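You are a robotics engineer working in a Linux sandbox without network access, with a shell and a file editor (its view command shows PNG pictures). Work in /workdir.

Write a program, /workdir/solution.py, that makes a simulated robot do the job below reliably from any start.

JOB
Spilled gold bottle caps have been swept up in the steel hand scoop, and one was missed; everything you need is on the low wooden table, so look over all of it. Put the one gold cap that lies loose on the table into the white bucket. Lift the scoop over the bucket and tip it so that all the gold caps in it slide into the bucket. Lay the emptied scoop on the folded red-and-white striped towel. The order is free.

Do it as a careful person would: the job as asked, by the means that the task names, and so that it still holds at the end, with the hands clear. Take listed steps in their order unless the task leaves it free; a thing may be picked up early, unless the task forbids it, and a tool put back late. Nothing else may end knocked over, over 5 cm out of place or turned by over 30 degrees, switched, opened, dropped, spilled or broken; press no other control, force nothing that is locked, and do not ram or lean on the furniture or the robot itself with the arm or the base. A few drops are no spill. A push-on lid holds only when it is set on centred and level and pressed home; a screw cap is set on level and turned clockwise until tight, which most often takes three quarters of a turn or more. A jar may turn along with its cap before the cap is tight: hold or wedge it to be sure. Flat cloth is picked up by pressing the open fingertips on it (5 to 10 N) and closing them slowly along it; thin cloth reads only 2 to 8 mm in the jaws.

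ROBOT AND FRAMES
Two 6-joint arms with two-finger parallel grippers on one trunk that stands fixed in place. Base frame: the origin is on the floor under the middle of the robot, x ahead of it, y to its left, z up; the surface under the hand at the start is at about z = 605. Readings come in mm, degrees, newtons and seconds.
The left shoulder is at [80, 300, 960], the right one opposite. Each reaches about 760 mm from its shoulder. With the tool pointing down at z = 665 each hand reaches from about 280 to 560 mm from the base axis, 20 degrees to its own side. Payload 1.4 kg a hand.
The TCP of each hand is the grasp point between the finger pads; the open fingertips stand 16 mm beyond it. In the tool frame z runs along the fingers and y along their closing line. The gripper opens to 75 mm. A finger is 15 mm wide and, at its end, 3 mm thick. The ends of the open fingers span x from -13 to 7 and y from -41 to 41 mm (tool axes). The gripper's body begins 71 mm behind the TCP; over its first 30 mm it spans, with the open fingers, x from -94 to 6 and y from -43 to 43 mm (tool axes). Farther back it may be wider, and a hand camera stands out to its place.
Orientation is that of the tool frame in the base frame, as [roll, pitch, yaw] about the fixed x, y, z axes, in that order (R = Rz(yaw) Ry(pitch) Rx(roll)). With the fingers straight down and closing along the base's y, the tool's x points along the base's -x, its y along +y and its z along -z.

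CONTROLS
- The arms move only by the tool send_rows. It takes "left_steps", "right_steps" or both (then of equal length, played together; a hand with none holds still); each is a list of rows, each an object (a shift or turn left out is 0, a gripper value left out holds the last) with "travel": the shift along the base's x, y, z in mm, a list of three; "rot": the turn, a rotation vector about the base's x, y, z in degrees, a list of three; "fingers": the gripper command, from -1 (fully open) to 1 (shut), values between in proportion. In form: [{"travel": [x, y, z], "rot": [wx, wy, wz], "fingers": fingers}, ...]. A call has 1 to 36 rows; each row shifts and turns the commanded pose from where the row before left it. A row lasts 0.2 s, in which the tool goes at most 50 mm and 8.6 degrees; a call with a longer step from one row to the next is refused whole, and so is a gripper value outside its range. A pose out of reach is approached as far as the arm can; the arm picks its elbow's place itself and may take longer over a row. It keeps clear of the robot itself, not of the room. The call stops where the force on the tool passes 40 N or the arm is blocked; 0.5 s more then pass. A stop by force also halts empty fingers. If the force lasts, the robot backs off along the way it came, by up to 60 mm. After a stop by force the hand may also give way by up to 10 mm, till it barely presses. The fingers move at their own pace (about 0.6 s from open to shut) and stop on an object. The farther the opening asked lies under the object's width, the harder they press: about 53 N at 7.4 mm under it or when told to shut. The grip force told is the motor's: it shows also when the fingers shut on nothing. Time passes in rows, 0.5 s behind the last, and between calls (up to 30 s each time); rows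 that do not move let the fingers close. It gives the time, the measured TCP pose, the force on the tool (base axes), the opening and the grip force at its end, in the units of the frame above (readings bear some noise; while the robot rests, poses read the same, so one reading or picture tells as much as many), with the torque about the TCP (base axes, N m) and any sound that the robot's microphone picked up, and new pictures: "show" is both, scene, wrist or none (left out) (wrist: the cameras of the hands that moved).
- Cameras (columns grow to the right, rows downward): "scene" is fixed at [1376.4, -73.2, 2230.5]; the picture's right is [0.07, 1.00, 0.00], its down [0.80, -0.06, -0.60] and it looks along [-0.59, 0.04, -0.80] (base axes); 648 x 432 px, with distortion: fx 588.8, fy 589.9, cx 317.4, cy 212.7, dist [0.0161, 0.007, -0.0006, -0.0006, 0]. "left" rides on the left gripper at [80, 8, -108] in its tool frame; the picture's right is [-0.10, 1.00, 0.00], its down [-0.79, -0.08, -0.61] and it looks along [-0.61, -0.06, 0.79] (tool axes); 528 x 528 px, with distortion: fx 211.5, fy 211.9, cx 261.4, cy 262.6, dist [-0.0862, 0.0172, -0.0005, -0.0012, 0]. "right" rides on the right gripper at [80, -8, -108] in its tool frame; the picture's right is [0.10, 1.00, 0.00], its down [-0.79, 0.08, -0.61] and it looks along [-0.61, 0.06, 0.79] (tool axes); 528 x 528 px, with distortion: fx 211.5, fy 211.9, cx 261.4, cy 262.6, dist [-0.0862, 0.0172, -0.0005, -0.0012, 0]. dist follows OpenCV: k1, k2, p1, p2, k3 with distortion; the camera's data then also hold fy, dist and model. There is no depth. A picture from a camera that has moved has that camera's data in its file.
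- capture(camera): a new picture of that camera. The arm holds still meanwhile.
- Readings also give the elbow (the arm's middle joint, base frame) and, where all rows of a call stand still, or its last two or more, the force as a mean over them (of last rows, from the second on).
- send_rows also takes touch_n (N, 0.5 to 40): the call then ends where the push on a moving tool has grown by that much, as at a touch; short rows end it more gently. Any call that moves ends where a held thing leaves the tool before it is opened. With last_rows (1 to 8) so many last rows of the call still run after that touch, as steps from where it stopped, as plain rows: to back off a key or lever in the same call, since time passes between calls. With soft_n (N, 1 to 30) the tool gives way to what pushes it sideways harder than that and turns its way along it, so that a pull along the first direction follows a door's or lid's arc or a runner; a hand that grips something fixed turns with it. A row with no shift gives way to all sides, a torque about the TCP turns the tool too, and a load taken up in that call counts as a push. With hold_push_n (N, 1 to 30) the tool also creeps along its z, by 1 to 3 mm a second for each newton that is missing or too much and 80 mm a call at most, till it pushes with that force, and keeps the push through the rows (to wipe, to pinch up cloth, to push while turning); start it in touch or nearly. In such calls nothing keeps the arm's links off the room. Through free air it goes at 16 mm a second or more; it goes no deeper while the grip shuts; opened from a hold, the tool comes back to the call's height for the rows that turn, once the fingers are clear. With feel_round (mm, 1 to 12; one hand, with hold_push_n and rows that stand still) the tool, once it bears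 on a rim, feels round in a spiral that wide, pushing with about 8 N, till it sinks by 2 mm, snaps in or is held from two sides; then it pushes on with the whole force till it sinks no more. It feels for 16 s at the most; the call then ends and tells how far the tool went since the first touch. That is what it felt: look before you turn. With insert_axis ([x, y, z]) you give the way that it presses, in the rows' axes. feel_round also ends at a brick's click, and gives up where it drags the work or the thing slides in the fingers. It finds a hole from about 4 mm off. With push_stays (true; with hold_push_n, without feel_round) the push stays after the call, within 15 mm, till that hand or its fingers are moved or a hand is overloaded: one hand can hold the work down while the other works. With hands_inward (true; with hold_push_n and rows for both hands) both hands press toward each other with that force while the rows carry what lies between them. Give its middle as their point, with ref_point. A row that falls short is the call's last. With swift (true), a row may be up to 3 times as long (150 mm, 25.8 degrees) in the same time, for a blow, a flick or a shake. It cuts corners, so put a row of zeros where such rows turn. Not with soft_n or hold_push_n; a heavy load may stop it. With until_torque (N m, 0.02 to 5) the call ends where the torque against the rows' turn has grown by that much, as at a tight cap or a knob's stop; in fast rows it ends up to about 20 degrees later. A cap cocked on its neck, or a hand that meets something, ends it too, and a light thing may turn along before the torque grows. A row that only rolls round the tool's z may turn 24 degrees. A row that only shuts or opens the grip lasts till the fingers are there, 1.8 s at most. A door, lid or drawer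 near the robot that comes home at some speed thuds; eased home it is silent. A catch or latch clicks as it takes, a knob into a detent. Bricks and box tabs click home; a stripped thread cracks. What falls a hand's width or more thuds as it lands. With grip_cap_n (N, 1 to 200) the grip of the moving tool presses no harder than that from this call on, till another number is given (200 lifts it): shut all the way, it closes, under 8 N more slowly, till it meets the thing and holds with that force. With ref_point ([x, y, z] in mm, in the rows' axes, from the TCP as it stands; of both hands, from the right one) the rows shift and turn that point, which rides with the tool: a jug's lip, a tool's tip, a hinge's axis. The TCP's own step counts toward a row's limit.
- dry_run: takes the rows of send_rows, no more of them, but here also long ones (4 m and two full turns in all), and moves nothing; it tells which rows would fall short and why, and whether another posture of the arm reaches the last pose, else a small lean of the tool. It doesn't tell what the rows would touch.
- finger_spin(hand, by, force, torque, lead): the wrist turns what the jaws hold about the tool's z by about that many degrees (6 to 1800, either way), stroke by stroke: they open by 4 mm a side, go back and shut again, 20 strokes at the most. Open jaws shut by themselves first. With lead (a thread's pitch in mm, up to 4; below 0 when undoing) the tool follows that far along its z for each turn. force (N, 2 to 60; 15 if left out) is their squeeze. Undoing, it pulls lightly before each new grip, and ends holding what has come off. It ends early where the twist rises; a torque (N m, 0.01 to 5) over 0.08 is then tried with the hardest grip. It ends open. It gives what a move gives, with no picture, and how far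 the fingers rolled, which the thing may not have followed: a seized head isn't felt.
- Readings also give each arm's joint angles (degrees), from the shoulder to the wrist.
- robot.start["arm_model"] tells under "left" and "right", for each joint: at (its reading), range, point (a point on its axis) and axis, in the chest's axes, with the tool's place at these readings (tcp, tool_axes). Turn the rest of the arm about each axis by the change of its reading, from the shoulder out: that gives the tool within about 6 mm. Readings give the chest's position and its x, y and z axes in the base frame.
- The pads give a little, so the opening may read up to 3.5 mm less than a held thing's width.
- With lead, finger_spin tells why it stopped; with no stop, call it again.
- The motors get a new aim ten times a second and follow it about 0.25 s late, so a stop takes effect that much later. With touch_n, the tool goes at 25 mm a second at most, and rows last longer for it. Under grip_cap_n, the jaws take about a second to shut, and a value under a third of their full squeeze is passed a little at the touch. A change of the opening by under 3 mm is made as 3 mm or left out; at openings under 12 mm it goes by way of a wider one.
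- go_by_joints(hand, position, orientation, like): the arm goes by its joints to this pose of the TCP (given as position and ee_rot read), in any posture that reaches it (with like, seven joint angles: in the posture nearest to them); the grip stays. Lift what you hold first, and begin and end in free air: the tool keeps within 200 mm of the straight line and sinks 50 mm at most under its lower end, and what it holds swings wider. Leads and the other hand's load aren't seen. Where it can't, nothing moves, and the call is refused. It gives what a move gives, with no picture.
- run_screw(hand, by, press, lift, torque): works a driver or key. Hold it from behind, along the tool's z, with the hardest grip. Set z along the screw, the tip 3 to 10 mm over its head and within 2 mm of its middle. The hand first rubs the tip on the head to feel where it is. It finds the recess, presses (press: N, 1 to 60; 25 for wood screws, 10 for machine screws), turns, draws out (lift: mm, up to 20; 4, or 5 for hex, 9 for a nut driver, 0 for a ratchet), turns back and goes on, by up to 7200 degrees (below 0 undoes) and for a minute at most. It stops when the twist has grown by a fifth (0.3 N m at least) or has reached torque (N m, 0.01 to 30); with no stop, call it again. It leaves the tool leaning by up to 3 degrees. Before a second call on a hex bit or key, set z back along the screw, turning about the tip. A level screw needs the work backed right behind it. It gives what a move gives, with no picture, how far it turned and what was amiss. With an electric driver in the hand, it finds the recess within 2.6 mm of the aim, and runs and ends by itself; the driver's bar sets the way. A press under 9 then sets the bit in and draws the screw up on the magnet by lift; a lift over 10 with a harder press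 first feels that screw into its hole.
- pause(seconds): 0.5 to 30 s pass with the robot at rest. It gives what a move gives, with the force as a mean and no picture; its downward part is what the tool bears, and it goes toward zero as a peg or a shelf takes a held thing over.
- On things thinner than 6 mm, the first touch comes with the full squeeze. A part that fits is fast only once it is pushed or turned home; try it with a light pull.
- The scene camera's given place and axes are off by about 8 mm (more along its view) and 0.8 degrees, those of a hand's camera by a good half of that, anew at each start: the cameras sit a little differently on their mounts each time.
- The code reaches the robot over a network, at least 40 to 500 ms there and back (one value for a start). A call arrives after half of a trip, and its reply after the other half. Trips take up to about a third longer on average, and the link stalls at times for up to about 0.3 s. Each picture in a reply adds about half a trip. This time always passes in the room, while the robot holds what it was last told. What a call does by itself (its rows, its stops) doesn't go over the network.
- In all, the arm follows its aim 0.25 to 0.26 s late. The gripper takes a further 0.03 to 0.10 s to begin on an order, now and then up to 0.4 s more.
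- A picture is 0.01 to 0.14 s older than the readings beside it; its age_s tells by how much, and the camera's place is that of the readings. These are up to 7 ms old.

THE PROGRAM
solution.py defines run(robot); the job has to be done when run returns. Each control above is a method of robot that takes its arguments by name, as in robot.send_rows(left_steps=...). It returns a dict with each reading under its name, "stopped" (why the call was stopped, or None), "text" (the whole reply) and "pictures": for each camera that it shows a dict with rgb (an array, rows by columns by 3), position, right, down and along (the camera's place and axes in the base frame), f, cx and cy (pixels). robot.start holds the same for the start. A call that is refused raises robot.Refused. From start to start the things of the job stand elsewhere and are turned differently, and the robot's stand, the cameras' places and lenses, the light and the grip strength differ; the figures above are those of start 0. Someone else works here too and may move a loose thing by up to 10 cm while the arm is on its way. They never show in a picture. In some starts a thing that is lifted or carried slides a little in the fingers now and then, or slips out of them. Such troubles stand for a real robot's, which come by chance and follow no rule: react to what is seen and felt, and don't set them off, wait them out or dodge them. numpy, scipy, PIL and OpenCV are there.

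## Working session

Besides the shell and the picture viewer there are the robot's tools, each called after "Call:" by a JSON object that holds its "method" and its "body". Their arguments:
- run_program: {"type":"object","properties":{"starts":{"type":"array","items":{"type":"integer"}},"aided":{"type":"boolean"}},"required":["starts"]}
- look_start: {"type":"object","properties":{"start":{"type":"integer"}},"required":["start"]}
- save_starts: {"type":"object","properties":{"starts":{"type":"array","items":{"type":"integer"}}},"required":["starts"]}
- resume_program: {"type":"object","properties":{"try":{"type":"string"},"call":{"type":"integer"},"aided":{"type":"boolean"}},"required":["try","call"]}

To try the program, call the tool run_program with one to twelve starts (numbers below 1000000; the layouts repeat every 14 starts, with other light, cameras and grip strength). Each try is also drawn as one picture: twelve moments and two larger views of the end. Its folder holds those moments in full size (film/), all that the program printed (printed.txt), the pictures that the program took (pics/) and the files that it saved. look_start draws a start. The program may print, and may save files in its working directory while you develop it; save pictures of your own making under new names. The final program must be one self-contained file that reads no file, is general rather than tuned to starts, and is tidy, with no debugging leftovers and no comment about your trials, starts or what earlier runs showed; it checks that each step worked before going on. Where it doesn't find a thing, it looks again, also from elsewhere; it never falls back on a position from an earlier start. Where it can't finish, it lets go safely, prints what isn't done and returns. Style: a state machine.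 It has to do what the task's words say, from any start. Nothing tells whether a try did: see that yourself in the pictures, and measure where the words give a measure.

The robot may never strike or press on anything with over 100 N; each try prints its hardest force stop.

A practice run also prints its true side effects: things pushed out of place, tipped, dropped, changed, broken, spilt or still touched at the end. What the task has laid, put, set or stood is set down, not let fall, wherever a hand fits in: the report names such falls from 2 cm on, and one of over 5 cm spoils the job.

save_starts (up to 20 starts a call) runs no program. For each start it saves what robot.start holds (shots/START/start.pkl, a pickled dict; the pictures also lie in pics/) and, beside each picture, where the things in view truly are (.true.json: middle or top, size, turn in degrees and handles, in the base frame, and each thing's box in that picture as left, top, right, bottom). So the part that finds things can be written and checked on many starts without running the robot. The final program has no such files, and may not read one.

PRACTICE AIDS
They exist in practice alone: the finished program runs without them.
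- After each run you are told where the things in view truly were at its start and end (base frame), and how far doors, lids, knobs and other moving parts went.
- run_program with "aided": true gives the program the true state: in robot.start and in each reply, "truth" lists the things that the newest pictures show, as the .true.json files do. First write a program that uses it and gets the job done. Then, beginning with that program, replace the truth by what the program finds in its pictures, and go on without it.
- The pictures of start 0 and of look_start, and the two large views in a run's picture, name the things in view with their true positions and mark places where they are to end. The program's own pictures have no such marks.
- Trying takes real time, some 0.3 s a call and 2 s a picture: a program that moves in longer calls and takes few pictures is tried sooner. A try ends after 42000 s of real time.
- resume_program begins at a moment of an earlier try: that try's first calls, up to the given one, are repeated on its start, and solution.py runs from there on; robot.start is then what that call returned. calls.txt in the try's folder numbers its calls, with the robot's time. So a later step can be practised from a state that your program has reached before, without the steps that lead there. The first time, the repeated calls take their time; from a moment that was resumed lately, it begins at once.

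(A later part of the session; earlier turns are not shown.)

Call:
{"method": "run_program", "body": {"starts": [4,24,31], "aided": true}}

```text
start 4: the program ran to its end; ended at 227 s after 114 calls; force stops 0; side effects: none; picture: runs/008_start4/film.png
truly, at the start (base frame, mm): spare screw cap middle [501.0, -229.0, 613.0], turned 133.0 degrees; bucket middle [500.0, -50.0, 737.0], turned -90.0 degrees; flour scoop middle [450.0, 260.0, 626.0], turned 0.0 degrees; spare screw cap middle [450.0, 258.0, 622.0], turned -90.0 degrees; spare screw cap middle [414.0, 259.0, 621.0], turned -90.0 degrees; folded tea towel middle [340.0, 120.0, 613.0], turned -90.0 degrees; bucket handle middle [367.0, -50.0, 843.0], turned to 93.0 degrees (shut 93.0, open -93.0)
truly, at the end (base frame, mm): bucket middle [500.0, -50.0, 737.0], turned -90.0 degrees; flour scoop middle [350.0, 111.0, 642.0], turned 44.0 degrees; folded tea towel middle [340.0, 120.0, 613.0], turned -90.0 degrees; bucket handle middle [367.0, -50.0, 843.0], turned to 93.0 degrees (shut 93.0, open -93.0)
truly, parts that move: bucket handle turns from 93 (shut) to -93 (open) degrees: 93 at the start, 93 to 93 on the way, 93 at the end
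LAY_SCOOP: the towel is no longer there
LAY_SCOOP: the towel is no longer there
The job is done.

start 24: the program ran to its end; ended at 399 s after 200 calls; force stops 0; side effects: none; picture: runs/008_start24/film.png
truly, at the start (base frame, mm): spare screw cap middle [523.0, -227.0, 613.0], turned -90.0 degrees; bucket middle [600.0, -50.0, 737.0], turned -90.0 degrees; flour scoop middle [550.0, 260.0, 626.0], turned 0.0 degrees; spare screw cap middle [550.0, 258.0, 622.0], turned -90.0 degrees; spare screw cap middle [514.0, 259.0, 621.0], turned -90.0 degrees; folded tea towel middle [440.0, 120.0, 613.0], turned -90.0 degrees; bucket handle middle [467.0, -50.0, 843.0], turned to 93.0 degrees (shut 93.0, open -93.0)
truly, at the end (base frame, mm): spare screw cap middle [705.0, -97.0, 621.0], turned -109.0 degrees; bucket middle [600.0, -50.0, 737.0], turned -90.0 degrees; flour scoop middle [549.0, 255.0, 626.0], turned 0.0 degrees; spare screw cap middle [486.0, 254.0, 621.0], turned -71.0 degrees; spare screw cap middle [454.0, 258.0, 619.0], turned -63.0 degrees; folded tea towel middle [440.0, 120.0, 613.0], turned -90.0 degrees; bucket handle middle [467.0, -50.0, 843.0], turned to 93.0 degrees (shut 93.0, open -93.0)
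truly, parts that move: bucket handle turns from 93 (shut) to -93 (open) degrees: 93 at the start, 93 to 93 on the way, 93 at the end
PUT_CAP: the right arm cannot reach
PUT_CAP: the right arm cannot reach
RECOVER: stopped in row 16 (right hand): the held thing left the tool
POUR: the bucket is no longer there
RECOVER: the bucket is not to be seen
POUR: the bucket is no longer there
POUR: the bucket is no longer there
POUR: the bucket is no longer there
POUR: the bucket is no longer there
Not done: a loose cap is not in the bucket; the scoop is not emptied into the bucket; the scoop is not on the towel.

start 31: the program ran to its end; ended at 287 s after 154 calls; force stops 0; side effects: none; picture: runs/008_start31/film.png
truly, at the start (base frame, mm): spare screw cap middle [365.0, -329.0, 613.0], turned 62.0 degrees; bucket middle [511.0, -127.0, 737.0], turned -4.0 degrees; flour scoop middle [450.0, 260.0, 626.0], turned 0.0 degrees; spare screw cap middle [450.0, 258.0, 622.0], turned -90.0 degrees; spare screw cap middle [414.0, 259.0, 621.0], turned -90.0 degrees; folded tea towel middle [340.0, 120.0, 613.0], turned -90.0 degrees; bucket handle middle [501.0, -259.0, 843.0], turned to 93.0 degrees (shut 93.0, open -93.0)
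truly, at the end (base frame, mm): bucket middle [513.0, -127.0, 737.0], turned -4.0 degrees; flour scoop middle [450.0, 255.0, 626.0], turned 1.0 degrees; folded tea towel middle [340.0, 120.0, 613.0], turned -90.0 degrees; bucket handle middle [503.0, -259.0, 843.0], turned to 93.0 degrees (shut 93.0, open -93.0)
truly, parts that move: bucket handle turns from 93 (shut) to -93 (open) degrees: 93 at the start, 93 to 93 on the way, 93 at the end
LAY_SCOOP: the towel is no longer there
LAY_SCOOP: the towel is no longer there
LAY_SCOOP: the towel is no longer there
LAY_SCOOP: the towel is no longer there
LAY_SCOOP: the towel is no longer there
LAY_SCOOP: the towel is no longer there
Not done: the scoop is not on the towel.
```

```bash
cd /workdir && wc -l src/*.py && cat src/00_head.py src/10_see.py
```

```text
  133 src/00_head.py
  109 src/10_see.py
  163 src/11_find.py
  247 src/20_plan.py
  105 src/30_arm.py
  397 src/40_job.py
 1154 total
"""Put the loose gold cap into the bucket, empty the scoop into it and lay the scoop on the towel.

Lengths are in mm and angles in degrees, in the base frame.  A pose is the vector
[x, y, z, yaw, pitch, bank].  With all three angles at zero the fingers point down and close
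along y; pitch swings them away from the hand's camera and bank leans them sideways.
"""
from dataclasses import dataclass
from enum import Enum, auto

import cv2
import numpy as np
from scipy import ndimage
from scipy.optimize import differential_evolution
from scipy.spatial.transform import Rotation

X, Y, Z, YAW, PITCH, BANK = range(6)
UP = np.array([0.0, 0.0, 1.0])
MIRROR = np.array([1.0, -1.0, 1.0])
FINGERS_DOWN = np.diag([-1.0, 1.0, -1.0])

TABLE_Z = 605.0
CAP_RADIUS, CAP_HEIGHT = 16.0, 16.0
RIM_Z, RIM_RADIUS = 868.0, 137.0
FLOOR_Z, FLOOR_RADIUS = 609.0, 100.0
TOWEL_Z, TOWEL_SIDE = 620.0, 160.0
HANDLE_Z = 630.0
TRAVEL_Z = 935.0
PINCH = np.array([-2.0, 0.0, 8.0])
FULL_GAP = 75.0

# The scoop's frame: origin where the handle meets the back plate, x along the handle.
LIP = np.array([-130.0, 0.0, -22.0])
SOLE = np.array([-33.0, 0.0, -25.0])
GRIP = np.array([42.0, 0.0, 0.0])


# ---------------------------------------------------------------- geometry

def turn(rotvec):
    return Rotation.from_rotvec(rotvec, degrees=True).as_matrix()


def turn_between(first, second):
    return Rotation.from_matrix(second @ np.swapaxes(first, -1, -2)).as_rotvec(degrees=True)


def heading(angle):
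    return np.stack([np.cos(np.radians(angle)), np.sin(np.radians(angle))], -1)


def bearing(vector):
    return np.degrees(np.arctan2(vector[1], vector[0]))


def wrap(angle):
    return (angle + 180.0) % 360.0 - 180.0


def apart(first, second):
    """Horizontal distance."""
    return np.linalg.norm(np.asarray(first)[..., :2] - np.asarray(second)[..., :2], axis=-1)


def over(value, limit):
    return np.maximum(value - limit, 0.0)


def ramp(value, low, high):
    return np.clip((value - low) / (high - low), 0.0, 1.0)


def grid(*ranges):
    return np.stack(np.meshgrid(*ranges, indexing="ij"), -1).reshape(-1, len(ranges))


def circle(radius, z, count=48):
    return np.c_[radius * heading(np.arange(count) * 360 / count), np.full(count, z)]


def outline(chains, facing, spacing):
    """Points and outward normals along counter-clockwise chains of corners, and their mirror image."""
    points, normals = [], []
    for chain in map(np.array, chains):
        for start, edge in zip(chain, np.diff(chain, axis=0)):
            count = int(np.ceil(np.linalg.norm(edge) / spacing))
            normal = np.cross(edge, facing)
            points += [start + edge * (index + 0.5) / count for index in range(count)]
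            normals += [normal / np.linalg.norm(normal)] * count
    return tuple(np.vstack([each, each * MIRROR]) for each in (points, normals))


def raised(pose, height):
    return pose + np.eye(6)[Z] * height


def tool_axes(pose):
    angles = np.stack([pose[..., YAW], pose[..., BANK], -pose[..., PITCH]], -1)
    return Rotation.from_euler("ZXY", angles, degrees=True).as_matrix() @ FINGERS_DOWN


def from_tool(pose, points):
    return pose[:3] + points @ tool_axes(pose).T


def pose_from(position, axes):
    yaw, bank, pitch = Rotation.from_matrix(axes @ FINGERS_DOWN).as_euler("ZXY", degrees=True)
    return np.array([*position, yaw, -pitch, bank])


@dataclass
class Frame:
    """Where the scoop is, or many such places at once: in the base frame or in the tool frame."""
    origin: np.ndarray
    axes: np.ndarray

    def turned(self, vectors):
        return vectors @ np.swapaxes(self.axes, -1, -2)

    def place(self, points):
        return (self.origin if self.origin.ndim == 1 else self.origin[:, None]) + self.turned(points)

    def moved(self, changes):
        """Shifted and turned about the gripped point, along and about its own axes."""
        axes = self.axes @ turn(changes[..., 3:])
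        return Frame(self.place(GRIP + changes[..., :3]) - axes @ GRIP, axes)

    def in_tool(self, pose):
        return Frame((self.origin - pose[:3]) @ tool_axes(pose), tool_axes(pose).T @ self.axes)

    def in_base(self, pose):
        return Frame(from_tool(pose, self.origin), tool_axes(pose) @ self.axes)


# ---------------------------------------------------------------- pictures

WOOD_TINT = np.array([0.145, 0.23])


class View:
    """A picture from a hand's camera, with maps of what in it is wood, gold, red and grey.

    Tints are logarithms of the ratios red to green and green to blue, less the camera's cast.
    """

    def __init__(self, picture, pose, gap, cast=0.0, mount_error=(0.0, 0.0, 0.0)):
        self.pose, self.gap = pose.copy(), gap
        self.position = picture["position"] + tool_axes(pose) @ mount_error
        self.axes = np.transpose([picture["right"], picture["down"], picture["along"]])
        self.focal = np.array([picture["f"], picture.get("fy", picture["f"])])
        self.centre = np.array([picture["cx"], picture["cy"]])
        self.distortion = picture.get("dist", np.zeros(5))

        rgb = cv2.GaussianBlur(np.float32(picture["rgb"]), (0, 0), 0.8)
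        self.logs = np.log(rgb + 10)
        self.tint = -np.diff(self.logs, axis=2) - cast
        reddish, yellowish = self.tint[..., 0], self.tint[..., 1]
        warmth = self.tint @ WOOD_TINT / (WOOD_TINT @ WOOD_TINT) + 0.35 * ramp(rgb[..., 0], 235, 252)
        brassy = yellowish - 1.6 * reddish
        self.wood = ramp(warmth, 0.35, 0.7) * ramp(brassy, 0.2, 0.1) * ramp(brassy, -0.3, -0.15)
        self.gold = ramp(brassy + over(yellowish, 0.45), 0.12, 0.28) * ramp(yellowish, 0.15, 0.3)
        self.red = ramp(reddish - abs(yellowish), 0.2, 0.4)
        self.grey = ramp(abs(self.tint).sum(2), 0.3, 0.15)

        self.clear = np.ones(self.wood.shape, np.float32)
        y = gap / 2
        finger = np.array([(7, y - 1, 17), (7, y + 4, 17), (7, y + 29, -55), (7, y + 29, -70),
                           (-8, y - 1, 17), (-70, y - 1, -65)])
        body = np.array([(7, y + 27, -59), (7, 46, -82), (-30, 36, -150)])
        for part in finger, finger * MIRROR, np.vstack([body, body * MIRROR]):
            self.hide(from_tool(pose, part))

    def _stretch(self, flat):
        k1, k2, _, _, k3 = self.distortion
        square = np.minimum(flat[..., :1] ** 2 + flat[..., 1:] ** 2, 9)
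        return 1 + square * (k1 + square * (k2 + square * k3))

    def project(self, points):
        local = (points - self.position) @ self.axes
        flat = local[..., :2] / np.maximum(local[..., 2:], 1.0)
        return self.centre + self.focal * flat * self._stretch(flat)

    def on_plane(self, pixels, z):
        """Where the pixels' rays meet the level plane at that height."""
        flat = distorted = (pixels - self.centre) / self.focal
        for _ in range(12):
            flat = distorted / self._stretch(flat)
        rays = flat @ self.axes[:, :2].T + self.axes[:, Z]
        return self.position + rays * (z - self.position[Z]) / np.minimum(rays[..., 2:], -1e-3)

    def sample(self, points, *maps):
        """How far the points are in sight, and the value of each map where they show."""
        where = np.moveaxis(self.project(points), -1, 0)[::-1]
        return [ndimage.map_coordinates(each, where, order=1) for each in (self.clear, *maps)]

    def steps(self, points, normals, width, *maps):
        """How much each map falls from inside an outline to outside it; zero where out of sight."""
        sight, *values = self.sample(np.stack([points - width * normals, points + width * normals]), *maps)
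        return [(inner - outer) * sight.prod(0) for inner, outer in values]

    def share(self, points, feature):
        """The mean of a map over those of the points that are in sight."""
        sight, values = self.sample(points, feature)
        return (sight * values).sum() / max(sight.sum(), 1)

    def silhouette(self, points):
        mask = np.zeros(self.clear.shape, np.uint8)
        return cv2.fillConvexPoly(mask, cv2.convexHull(np.int32(self.project(points).round())), 1) > 0

    def hide(self, points):
        self.clear[self.silhouette(points)] = 0


def colour_cast(view):
    """What the camera adds to every tint, judged from the table's wood."""
    tints = view.tint[(abs(view.tint - [0.2, 0.3]) < 0.2).all(2) & (view.logs.min(2) > 4)]
    wood = WOOD_TINT
    for _ in range(3):
        woody = tints[tints.sum(1) > wood.sum() - 0.15]
        wood = np.median(woody, 0) if len(woody) > 2000 else wood
    return wood - WOOD_TINT


def mount_error(view):
    """How far the camera is from its stated place on the hand, judged from the dark fingers."""
    y = view.gap / 2
    points, normals = outline(
        [[(-31.5, y, -22.5), (-6.5, y, 14.5), (5.5, y, 14.5), (5.5, y + 2.7, 14.5),
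          (5.5, y + 7.5, -11.5), (5.5, y + 17, -34)]], facing=(-0.5, 0, 0.87), spacing=3)
    normals = normals @ tool_axes(view.pose).T
    backdrop = np.minimum(view.logs.max(2) + abs(view.tint).sum(2), 5.3)
    view.clear[:] = 1

    def cost(errors):
        shifted = from_tool(view.pose, points - errors[:, None])
        return 2e-4 * (errors ** 2).sum(1) + sum(
            np.tanh(view.steps(shifted, normals, width, backdrop)[0]).mean(1) for width in (0.8, 2.5))

    trials = grid(*[np.arange(-18, 19, 3.0)] * 3)
    rough = trials[cost(trials).argmin()]
    return minimise(cost, rough - 7, rough + 7, rounds=25)
```

```bash
cd /workdir && cat src/11_find.py
```

```text
# ---------------------------------------------------------------- finding things

CELL = 3.0
CHART = np.stack(np.meshgrid(np.arange(150, 850, CELL), np.arange(-600, 600, CELL), indexing="ij"), -1)

SCOOP_OUTLINE = outline(
    [[(86, 0, 7), (79, 8, 7), (62, 9, 5), (25, 7, 1), (8, 7, 1)],
     [(0, 12, 14), (0, 33, 14), (-50, 36, 13), (-75, 37, 9), (-95, 36.5, 1), (-110, 34, -8),
      (-122, 24, -15), (-130, 9, -21), (-130, 0, -21)]], facing=UP, spacing=5)
SCOOP_BACK = np.linspace((-3, -34, 11), (0, 32, 17), 30)
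SCOOP_SIDES = np.vstack([np.linspace(SCOOP_BACK[0], (-60, -37.5, 9), 30),
                         np.linspace(SCOOP_BACK[-1], (-60, 35.5, 12.5), 30)])


def from_above(view, feature, z):
    """How far each cell of the chart is in sight, and the map's value there."""
    return view.sample(np.dstack([CHART, np.full(CHART.shape[:2], z)]), feature)


def best_match(chart, points, weights, yaws):
    """The x, y and yaw at which weighted points gather most from a chart."""
    bins = (np.arange(-50, 52) - 0.5) * CELL
    scores = []
    for yaw in yaws:
        x, y, _ = turn(yaw * UP) @ points.T
        kernel = np.histogram2d(x, y, bins, weights=weights)[0]
        scores.append(cv2.filter2D(np.float32(chart), -1, kernel, borderType=cv2.BORDER_CONSTANT))
    index, row, column = np.unravel_index(np.argmax(scores), np.shape(scores))
    return np.r_[CHART[row, column], yaws[index]]


def bucket_shape(bucket, margin):
    return [*bucket, 0] + np.vstack([circle(RIM_RADIUS + margin, RIM_Z), circle(FLOOR_RADIUS, FLOOR_Z)])


def bowl_shape(scoop, margin):
    return scoop.place(grid([LIP[X] - margin, margin], [-37 - margin, 37 + margin], [-22, 15]))


def find_bucket(view, near=None):
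    """The x and y of the bucket's axis, from its white rim.

    Less of the rim has to show to confirm that the bucket still stands near a given place.
    """
    rim, normals = circle(RIM_RADIUS, 0, 72), circle(1, 0, 72)
    white = view.logs.min(2) + 0.5 * view.grey

    def falls(centres, width):
        return np.tanh(2 * view.steps(centres[:, None] + rim, normals, width, white)[0])

    def cost(centres):
        return 2e-4 * (centres[:, Z] - RIM_Z) ** 2 - falls(centres, 1.5).mean(1) - falls(centres, 4).mean(1)

    middle, span, least = (view.pose[:2], 280, 0.38) if near is None else (near, 7, 0.1)
    trials = [*middle, RIM_Z] + grid(*[np.arange(-span, span + 1, 7.0)] * 2, [0])
    rough = trials[falls(trials, 10).sum(1).argmax()]
    centre = minimise(cost, rough - 18, rough + 18, rounds=25)
    opening = centre + np.vstack([circle(radius, 0) for radius in (40, 80, 120)])
    needed = max(least, 0.52 * view.sample(centre + rim)[0].mean())
    if (falls(centre[None], 4) > 0.2).mean() > needed and view.share(opening, view.grey) > 0.8:
        return centre[:2]
    return None


def gold_patches(view, z):
    """For each patch of gold: where it is if it lies at that height, and how many caps' area it has."""
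    def hull(pixels):
        return cv2.moments(cv2.convexHull(np.float32(view.on_plane(pixels, z)[:, :2])))

    labels, _ = ndimage.label(cv2.morphologyEx(np.uint8(view.gold > 0.5), cv2.MORPH_OPEN, np.ones((3, 3))))
    cap = np.vstack([circle(CAP_RADIUS, sign * CAP_HEIGHT / 2) for sign in (-1, 1)])
    for index, box in enumerate(ndimage.find_objects(labels), 1):
        pixels = np.argwhere(labels[box] == index)[:, ::-1] + [box[1].start, box[0].start]
        seen = hull(pixels)
        if len(pixels) >= 30 and seen["m00"] > 0 and view.clear[box].mean() > 0.3:
            middle = np.array([seen["m10"] / seen["m00"], seen["m01"] / seen["m00"], z])
            if apart(middle, view.position) < 4 * (view.position[Z] - z):
                yield middle, seen["m00"] / hull(view.project(middle + cap))["m00"]


def find_cap(view, near, within):
    """The middle of the cap on the table that is nearest to a place."""
    caps = [middle for middle, area in gold_patches(view, TABLE_Z + CAP_HEIGHT / 2)
            if 0.45 < area < 2.6 and apart(middle, near) < within]
    return min(caps, key=lambda cap: apart(cap, near), default=None)


def shows_gold(view, shape):
    """Whether a good part of a cap shows where the picture has that shape."""
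    radius = CAP_RADIUS * view.focal[X] / np.linalg.norm(shape.mean(0) - view.position)
    gold = cv2.morphologyEx(np.uint8(view.gold * view.clear > 0.5), cv2.MORPH_OPEN, np.ones((3, 3)))
    return gold[view.silhouette(shape)].sum() > 0.2 * np.pi * radius ** 2


def find_scoop(view):
    """The frame of the lying scoop, from the shape that it cuts out of the wood or the red stripes."""
    points, normals = SCOOP_OUTLINE
    handle, left = points[:, X] > 0, points[:, Y] > 0
    ground = np.maximum(view.wood, view.red)
    colours = 2 * view.logs.mean(2), 4 * view.tint[..., 0], 6 * view.tint[..., 1]

    def steps(frames, width, *maps):
        return view.steps(frames.place(points), frames.turned(normals), width, *maps)

    def sharpness(frames):
        return np.mean([np.tanh(np.linalg.norm(steps(frames, width, *colours), axis=0))
                        for width in (1.0, 2.5)], axis=(0, -1))

    def cost(changes):
        frames = rough.moved(changes)
        return 0.3 * steps(frames, 4, ground)[0].mean(1) - sharpness(frames)

    sight, chart = from_above(view, ground, HANDLE_Z + 8)
    x, y, yaw = best_match(sight * (chart - 0.5), np.vstack([points + 7 * normals, points - 5 * normals]),
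                           np.r_[1 + handle, -1 - handle], np.arange(-180, 180, 6))
    rough = Frame(np.array([x, y, HANDLE_Z]), turn(yaw * UP))
    on_towel = view.share(rough.place((points + 10 * normals)[~handle]), view.red) > 0.12
    rough.origin = view.on_plane(view.project(rough.origin), HANDLE_Z + on_towel * (TOWEL_Z - TABLE_Z))
    play = np.array([14, 9, 0, 0, 0, 8])
    scoop = rough.moved(minimise(cost, -play, play, rounds=25))
    contrast = -steps(scoop, 4, ground)[0]
    stands_out = min(contrast[handle & left].mean(), contrast[handle & ~left].mean(), 4 * contrast[~handle].mean())
    return scoop if sharpness(scoop) > 0.33 and stands_out > (0.1 if on_towel else 0.45) else None


def find_hold(view, first_hold):
    """How the scoop sits in the hand by now, from the edges of its back plate and its sides."""
    def sharp_edges(axis):
        slope = np.linalg.norm(np.gradient(np.dstack([view.logs.mean(2), 2 * view.tint]), axis=axis), axis=2)
        edges = ramp(ndimage.white_tophat(slope, np.roll([7, 1], axis)), 0.006, 0.04)
        return sum(weight * ndimage.gaussian_filter(edges, blur) for blur, weight in ((1, 1), (3, 1), (9, -0.6)))

    def cost(changes):
        frames = first_hold.in_base(view.pose).moved(changes)
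        return (0.03 * np.hypot(1, changes / [3, 1, 2, 4, 4, 2]).sum(1)
                - view.sample(frames.place(SCOOP_BACK), across)[1].mean(1)
                - 2 * view.sample(frames.place(SCOOP_SIDES), along)[1].mean(1))

    across, along = sharp_edges(0), sharp_edges(1)
    change = best_of(cost, [-12, -2, -6, -14, -43, -11], [12, 2, 6, 14, 5, 11], axis=4, parts=8)
    return first_hold.moved(change * [1, 1, 1, 0, 1, 1]) if cost(change[None]) < -2.2 else None


def find_towel(view, near=None):
    """The x, y and yaw of the square of red stripes; a part of it is enough near a given place."""
    sight, red = from_above(view, view.red, TOWEL_Z)
    wood = from_above(view, view.wood, TOWEL_Z)[1]
    disc = cv2.getStructuringElement(cv2.MORPH_ELLIPSE, (15, 15))
    cloth = cv2.morphologyEx(np.uint8(sight * red > 0.5), cv2.MORPH_CLOSE, disc)
    chart = sight * np.where(cloth, 1, -0.3 - wood)
    yaws, least_sight = np.arange(-45, 45, 6), 0.75
    if near is not None:
        chart -= 2e-6 * apart(CHART, near) ** 2
        yaws, least_sight = near[2] + np.arange(-12, 13, 4), 0.08
    square = grid(*[np.linspace(-0.48, 0.48, 52) * TOWEL_SIDE] * 2, [0])
    towel = best_match(chart - chart.min(), square, None, yaws)
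    surface = [*towel[:2], TOWEL_Z] + square @ turn(towel[2] * UP).T
    if (view.sample(surface)[0].mean() > least_sight and view.share(surface, view.red) > 0.15
            and view.share(surface, view.grey) > 0.35):
        return towel
    return None
```

```bash
cd /workdir && cat src/20_plan.py src/30_arm.py
```

```text
# ---------------------------------------------------------------- planning

WRIST = np.array([-44.0, 0.0, -166.0])
UPPER_ARM, FOREARM, WRIST_LINK = 264.0, 252.3, 74.0
ELBOW_CRANK = np.radians(13.76)

# Balls (x, y, z, radius) round the wrist's motors (outward, sideways, along) and round the scoop.
WRIST_BALLS = np.array(
    [(88, 24 * np.cos(a), 24 * np.sin(a), 6) for a in np.radians([0, 45, 90, 135, 180])]
    + [(88, 17, -40, 6), (88, -17, -40, 6), (60, 0, 0, 30), (60, 0, -20, 30),
       (0, 10, -74, 33), (0, -10, -74, 33), (0, 0, -45, 38)])
SCOOP_BALLS = np.array(
    [(x, y, z, 5) for x in (-3, -40, -80)
     for y, z in ((-33, 9), (-27, -10), (0, -20), (27, -10), (33, 9))]
    + [(-112, -26, -11, 5), (-112, 26, -11, 5), (-127, 0, -20, 5), (50, 0, 3, 10), (76, 0, 6, 10)],
    float)


def hand_balls(side, gap):
    """Balls round the hand in the tool frame; the first four are the ends of the fingers."""
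    half = gap / 2
    pairs = [(-3, half, 9, 7), (-10, half, -12, 14), (0, half + 8, -35, 10), (-25, half + 5, -35, 13)]
    pairs += [(x, half + 14, -58, 12) for x in (-2, -30, -58, -86)]
    pairs += [(x, 32, -80, 14) for x in (-4, -44, -84)]
    balls = [(x, sign * y, z, r) for x, y, z, r in pairs for sign in (-1, 1)]
    balls += [(-82, 0, -85, 16), (-82, 0, -112, 18)]
    balls += [(87 + x, 8 * side + y, -117 + z, 3)
              for x, z in ((13, 2), (2, -13), (-13, -2), (-2, 13)) for y in (-10, 10)]
    balls += [(-44, 0, z, 31) for z in (-105, -125, -145, -165, -185)]
    balls += [(x, 6 * side, -120, 8) for x in (5, 25, 45, 62)]
    return np.array(balls, float)


def arm_base(side):
    return np.array([60.0, 300.0 * side, 960.0])


def posture(side, poses):
    """How far poses overstrain the joints, and the balls round the wrist and the forearm."""
    def dot(a, b):
        return (a * b).sum(-1)

    def swung(angle):
        return outward * np.sin(angle)[:, None] + UP * np.cos(angle)[:, None]

    axes = tool_axes(poses)
    wrist = poses[:, :3] + axes @ WRIST
    outward = (wrist - arm_base(side)) * [1, 1, 0]
    outward /= np.linalg.norm(outward, axis=1, keepdims=True)
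    sideways = np.cross(UP, outward)
    slope = np.arctan2(dot(axes[..., Z], outward), axes[:, Z, Z]) % (2 * np.pi)
    along = swung(slope)
    motor = np.cross(along, sideways)
    hinge = wrist - WRIST_LINK * along
    span = hinge - arm_base(side) - 20 * outward
    reach = np.linalg.norm(span, axis=1)
    bend = np.arccos(np.clip(
        (reach ** 2 - UPPER_ARM ** 2 - FOREARM ** 2) / (2 * UPPER_ARM * FOREARM), -1, 1))
    shoulder = (np.arctan2(dot(span, outward), span[:, Z])
                - np.arctan2(FOREARM * np.sin(bend), UPPER_ARM + FOREARM * np.cos(bend)))
    forearm = shoulder + bend + ELBOW_CRANK
    joints = np.degrees([shoulder, slope - forearm,
                         np.arcsin(np.clip(dot(axes[..., Z], sideways), -1, 1)),
                         np.arctan2(dot(axes[..., Y], motor), -dot(axes[..., X], motor))]).T
    strain = 2 * over(abs(joints), [112, 83, 78, 113]).sum(1) + over(abs(reach - 350), 158)

    lengths = np.arange(30, 200, 20)
    centres = np.concatenate(
        [wrist[:, None] + WRIST_BALLS[:, :3] @ np.stack([motor, sideways, along], 1),
         hinge[:, None] - lengths[:, None] * swung(forearm)[:, None]], 1)
    return strain, centres, np.r_[WRIST_BALLS[:, 3], np.full(len(lengths), 30)]


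def bucket_distance(points, bucket, inside):
    """Distance of points from the bucket and its bail; below zero on the wrong side of the wall."""
    radius, z = apart(points, bucket), points[..., Z]
    share = np.clip((z - TABLE_Z) / (RIM_Z - TABLE_Z), 0, 1)
    beyond_wall = radius - (FLOOR_RADIUS + 2 + share * (RIM_RADIUS - FLOOR_RADIUS - 7))
    across = np.where(inside, -beyond_wall, beyond_wall)
    from_wall = np.where(z < RIM_Z, across, np.hypot(across, z - RIM_Z)) - 2
    return np.minimum(from_wall, np.hypot(radius - RIM_RADIUS - 8, z - RIM_Z + 22) - 12)


def minimise(cost, low, high, rounds=50):
    """The best point of a box, for a cost that takes many points at once."""
    return differential_evolution(
        lambda points: cost(points.T), list(zip(low, high)), maxiter=rounds, popsize=20, tol=0,
        seed=0, recombination=0.9, polish=False, vectorized=True, updating="deferred").x


def best_of(cost, low, high, axis, parts=2, rounds=40):
    """As minimise, but with a search of its own for each slice of the box along one axis."""
    cuts = np.linspace(low[axis], high[axis], parts + 1)
    cut = np.arange(len(low)) == axis
    options = np.array([minimise(cost, np.where(cut, first, low), np.where(cut, last, high), rounds)
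                        for first, last in zip(cuts, cuts[1:])])
    return options[cost(options).argmin()]


def bringing(point, target, angles):
    """The poses with these angles that bring a point of the tool frame to the target."""
    poses = np.concatenate([np.zeros_like(angles), angles], -1)
    poses[..., :3] = target - tool_axes(poses) @ point
    return poses


def blend(first, second, shares):
    """Poses on the way from one to the other, along which the wrist goes straight."""
    wrists = from_tool(first, WRIST) + np.outer(shares, from_tool(second, WRIST) - from_tool(first, WRIST))
    return bringing(WRIST, wrists, first[3:] + np.outer(shares, second[3:] - first[3:]))


def trace(waypoints, parts=30):
    shares = np.linspace(0, 1, parts + 1)[1:]
    return np.vstack([waypoints[0]] + [blend(a, b, shares) for a, b in zip(waypoints, waypoints[1:])])


@dataclass
class Planner:
    """Finds poses that one arm reaches while it and a held scoop keep off the bucket and the table."""
    side: int
    bucket: np.ndarray
    gap: float
    hold: Frame = None

    def judge(self, poses):
        """For each pose: the strain on the joints and the room left round the arm."""
        strain, centres, radii = posture(self.side, poses)
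        balls, may_touch, lead = hand_balls(self.side, self.gap), 4, np.zeros(3)
        if self.hold is not None:
            balls = np.vstack([np.c_[self.hold.place(SCOOP_BALLS[:, :3]), SCOOP_BALLS[:, 3]], balls])
            may_touch, lead = may_touch + len(SCOOP_BALLS), self.hold.place(LIP)
        axes = tool_axes(poses)
        centres = np.concatenate([poses[:, None, :3] + balls[:, :3] @ np.swapaxes(axes, 1, 2), centres], 1)
        radii = np.r_[balls[:, 3], radii]
        room = (centres[..., Z] - radii)[:, may_touch:].min(1) - TABLE_Z + 10
        if self.bucket is not None:
            inside = apart(poses[:, :3] + axes @ lead, self.bucket)[:, None] < FLOOR_RADIUS + 10
            room = np.minimum(room, (bucket_distance(centres, self.bucket, inside) - radii).min(1))
        return strain, room

    def cost(self, poses, ample=35.0):
        strain, room = self.judge(poses)
        return 5 * strain + over(ample, room) + 2 * over(12.0, room)

    def allows(self, poses, least_room=0.0):
        strain, room = self.judge(np.array(poses))
        return strain.max() < 8 and room.min() > least_room

    def eased(self, pose, before, low, high, ample=35.0):
        """The pose, changed within bounds so that it and the way to it are in reach and clear."""
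        def cost(trials):
            change = ((trials - pose) * [1, 1, 1, 2, 4, 4]) ** 2
            return self.cost(trials, ample) + self.cost((trials + before) / 2, ample) + 0.012 * change.sum(1)

        return minimise(cost, low, high, rounds=20) if cost(pose[None]) > 0 else pose

    def shaft(self, bottom):
        """Poses from the bottom one up to the travel height."""
        step = np.array([40, 40, 0, 15, 8, 8] if self.hold is None else [40, 40, 0, 15, 0, 0])
        poses = [bottom]
        for z in np.linspace(bottom[Z], TRAVEL_Z, 10)[1:]:
            straight = raised(poses[-1], z - poses[-1][Z])
            play = step * (0.5 if len(poses) == 1 else 1)
            poses.append(self.eased(straight, poses[-1], straight - play, straight + play))
        return np.array(poses)

    def route(self, start, goal):
        """Waypoints from one pose above the bucket's height to another."""
        play = np.array([90, 90, 0, 0, 20, 20] if self.hold is None else [90, 90, 0, 20, 4, 8])
        poses = [start]
        for pose in blend(start, goal, np.arange(1, 6) / 6):
            poses.append(self.eased(pose, poses[-1], pose - play, raised(pose + play, 80), ample=60))
        return [*poses[1:], goal]

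    def cap_grasp(self, cap):
        """The pose that has a lying cap between the ends of the fingers."""
        plain = bearing(cap - arm_base(self.side))

        def cost(angles):
            poses = bringing(PINCH, cap, angles)
            return (self.cost(poses) + self.cost(raised(poses, 45))
                    + (abs(angles - [plain, 0, 0]) * [0.05, 0.5, 2.0]).sum(1) + 6 * over(abs(angles[:, 2]), 5))

        return bringing(PINCH, cap, best_of(cost, [plain - 115, -45, -12], [plain + 115, 50, 12], axis=0))

    def floor_pose(self, z):
        """The roomiest pose with the fingers at that height inside the bucket."""
        plain = bearing(self.bucket - arm_base(self.side)[:2])

        def cost(poses):
            return self.cost(poses) + 0.01 * (poses[:, PITCH] ** 2 + poses[:, BANK] ** 2)

        return best_of(cost, [*self.bucket - 70, z, plain - 125, -30, -30],
                       [*self.bucket + 70, z, plain + 125, 30, 30], axis=YAW, rounds=70)

    def handle_grasp(self, scoop):
        """The most upright pose that closes across the scoop's handle."""
        fixed = [*scoop.place(GRIP), bearing(scoop.axes[:, X])]

        def cost(poses):
            return (self.cost(poses) + self.cost(raised(poses, 55))
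                    + 0.5 * abs(poses[:, PITCH] - 5) + 2 * abs(poses[:, BANK]))

        return minimise(cost, [*fixed, -25, -25], [*fixed, 36, 25], rounds=25)

    def level(self):
        """The yaw, pitch and bank at which the held scoop is level with its handle along x."""
        return pose_from(np.zeros(3), self.hold.axes.T)[3:]

    def pour(self):
        """Poses that tip the held scoop from about level to nearly upright, its lip over the bucket."""
        heights = RIM_Z + np.array([70.0, 50.0, 20.0, -5.0, -20.0, -25.0])
        share = np.linspace(0, 1, len(heights))[:, None]

        def stages(trials):
            """Per stage: the lip's offset from the bucket's axis, and the scoop's yaw, tip and bank."""
            return trials[:, None, :5] * (1 - share) + trials[:, None, 5:] * share

        def poses(trials):
            chain = stages(trials).reshape(-1, 5)
            lips = np.c_[chain[:, :2] + self.bucket, np.tile(heights, len(trials))]
            return bringing(self.hold.place(LIP), lips, chain[:, 2:] + self.level())

        def cost(trials):
            first, last = trials[:, :5], trials[:, 5:]
            return (self.cost(poses(trials), 30).reshape(len(trials), -1).sum(1)
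                    + (stages(trials) ** 2 @ [0.004, 0.004, 0, 0, 0.03]).sum(1)
                    + 0.2 * abs(first[:, 2] - last[:, 2]) + 0.05 * abs(first[:, 2])
                    + 2 * first[:, 3] - 3 * last[:, 3])

        yaw = 40 * self.side
        return poses(minimise(cost, [-75, -75, yaw - 90, -5, -18, -55, -55, yaw - 90, 74, -18],
                              [75, 75, yaw + 90, 12, 18, 55, 55, yaw + 90, 84, 18], rounds=70)[None])

    def lay(self, towel):
        """The pose that rests the held scoop on the middle of the towel, by preference corner to corner."""
        def poses(angles):
            return bringing(self.hold.place(SOLE), [*towel[:2], TOWEL_Z + 1], angles + self.level())

        def cost(angles):
            return (self.cost(poses(angles), 50) + self.cost(raised(poses(angles), 100), 50)
                    + abs(angles) @ [0.05, 8, 3] + 0.2 * abs((angles[:, 0] - towel[2]) % 90 - 45))

        return poses(best_of(cost, [-120, -4, -12], [120, 6, 12], axis=0))


# ---------------------------------------------------------------- the arms

class Setback(Exception):
    """A step did not work; the robot backs off, looks afresh and tries again."""


class Arm:
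    """One arm with its camera: the last readings, the pose last told, and the way back up."""

    def __init__(self, robot, name):
        self.robot, self.name = robot, name
        self.side = 1 if name == "left" else -1
        self._read(robot.start)
        self.aim = self.pose.copy()
        self.way_out = [raised(self.pose, TRAVEL_Z - self.pose[Z])]
        self.cast = colour_cast(View(robot.start["pictures"][name], self.pose, self.gap))
        self.mount_errors = []
        self._calibrate(robot.start["pictures"][name])

    def _read(self, reply):
        axes = Rotation.from_euler("xyz", reply[self.name + "_ee_rot"], degrees=True).as_matrix()
        self.pose = pose_from(reply[self.name + "_position"], axes)
        self.gap = reply[self.name + "_finger_gap"]

    def _calibrate(self, picture):
        self.mount_errors.append(mount_error(View(picture, self.pose, self.gap, self.cast)))

    def _send(self, rows, **options):
        reply = self.robot.send_rows(**{self.name + "_steps": rows}, **options)
        self._read(reply)
        return reply

    def _play(self, poses):
        """Sends poses as rows; tells whether they were all within reach."""
        for first in range(0, len(poses), 36):
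            part = np.vstack([self.aim, poses[first:first + 36]])
            axes = tool_axes(part)
            reply = self._send([{"travel": shift.tolist(), "rot": rot.tolist()} for shift, rot
                                in zip(np.diff(part[:, :3], axis=0), turn_between(axes[:-1], axes[1:]))])
            self.aim = part[-1]
            if reply["stopped"] or "out of reach" in reply["text"]:
                self.aim = np.r_[self.pose[:3], self.aim[3:] + wrap(self.pose[3:] - self.aim[3:])]
                if reply["stopped"]:
                    raise Setback(reply["stopped"].split(";")[0])
                return False
        return True

    def _rows(self, waypoints, speed):
        path = trace([self.aim, *waypoints])
        axes = tool_axes(path)
        effort = np.maximum(np.linalg.norm(np.diff(path[:, :3], axis=0), axis=1) / (0.2 * speed),
                            np.linalg.norm(turn_between(axes[:-1], axes[1:]), axis=1) / (0.045 * speed))
        progress = np.r_[0, np.cumsum(effort + 1e-9)]
        count = int(np.ceil(progress[-1])) + 2
        pace = np.minimum(3, np.minimum(np.arange(count) + 1, count - np.arange(count)))
        marks = np.cumsum(pace) / pace.sum() * progress[-1]
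        return np.stack([np.interp(marks, progress, column) for column in path.T], 1)

    def move(self, waypoints, speed=160.0):
        """Goes through the waypoints, starting and ending gently."""
        if len(waypoints) and not self._play(self._rows(waypoints, speed)):
            if np.linalg.norm((waypoints[-1] - self.aim) * [1, 1, 1, 2, 2, 2]) > 60:
                raise Setback(f"the {self.name} arm cannot reach")
            self._play(self._rows(waypoints[-1:], speed))

    def retreat(self, speed=160.0):
        """Rises the way it came down."""
        self.move([pose for pose in self.way_out if pose[Z] > self.aim[Z] + 10], speed)
        self.way_out = []

    def lower(self, shaft, slack):
        """Sinks in short steps until it is slack under the shaft's bottom or rests on something.

        The soft arm is steered sideways onto the shaft.  A touch shows as a height that no
        longer follows the command.
        """
        free_lag = np.clip(self.pose[Z] - self.aim[Z], 2, 9)
        for _ in range(16):
            height = self.pose[Z]
            left = height - shaft[0, Z] + slack
            if left < 2:
                break
            step = np.clip(left, 4, 8)
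            goal = np.array([np.interp(height - step, shaft[:, Z], column) for column in shaft.T])
            goal[:2] = self.aim[:2] + 0.7 * (goal - self.pose)[:2]
            goal[Z] = self.aim[Z] - step
            self._play(blend(self.aim, goal, [0.5, 1.0]))
            pressed = self.pose[Z] - self.aim[Z] - free_lag
            if pressed > 14 or (pressed > 7 and height - self.pose[Z] < 1.5):
                self._play(blend(self.aim, raised(self.aim, pressed), [0.5, 1.0]))
                break

    def open(self, gap):
        self._send([{"fingers": 1 - 2 * gap / FULL_GAP}] * 2)

    def grip(self, force):
        self._send([{"fingers": 1.0}] * 3, grip_cap_n=force)

    def look(self):
        picture = self.robot.capture(camera=self.name)["pictures"][self.name]
        if len(self.mount_errors) < 5 and self.gap > 50 and self.pose[Z] > TABLE_Z + 100:
            self._calibrate(picture)
        return View(picture, self.pose, self.gap, self.cast, np.median(self.mount_errors, 0))
```

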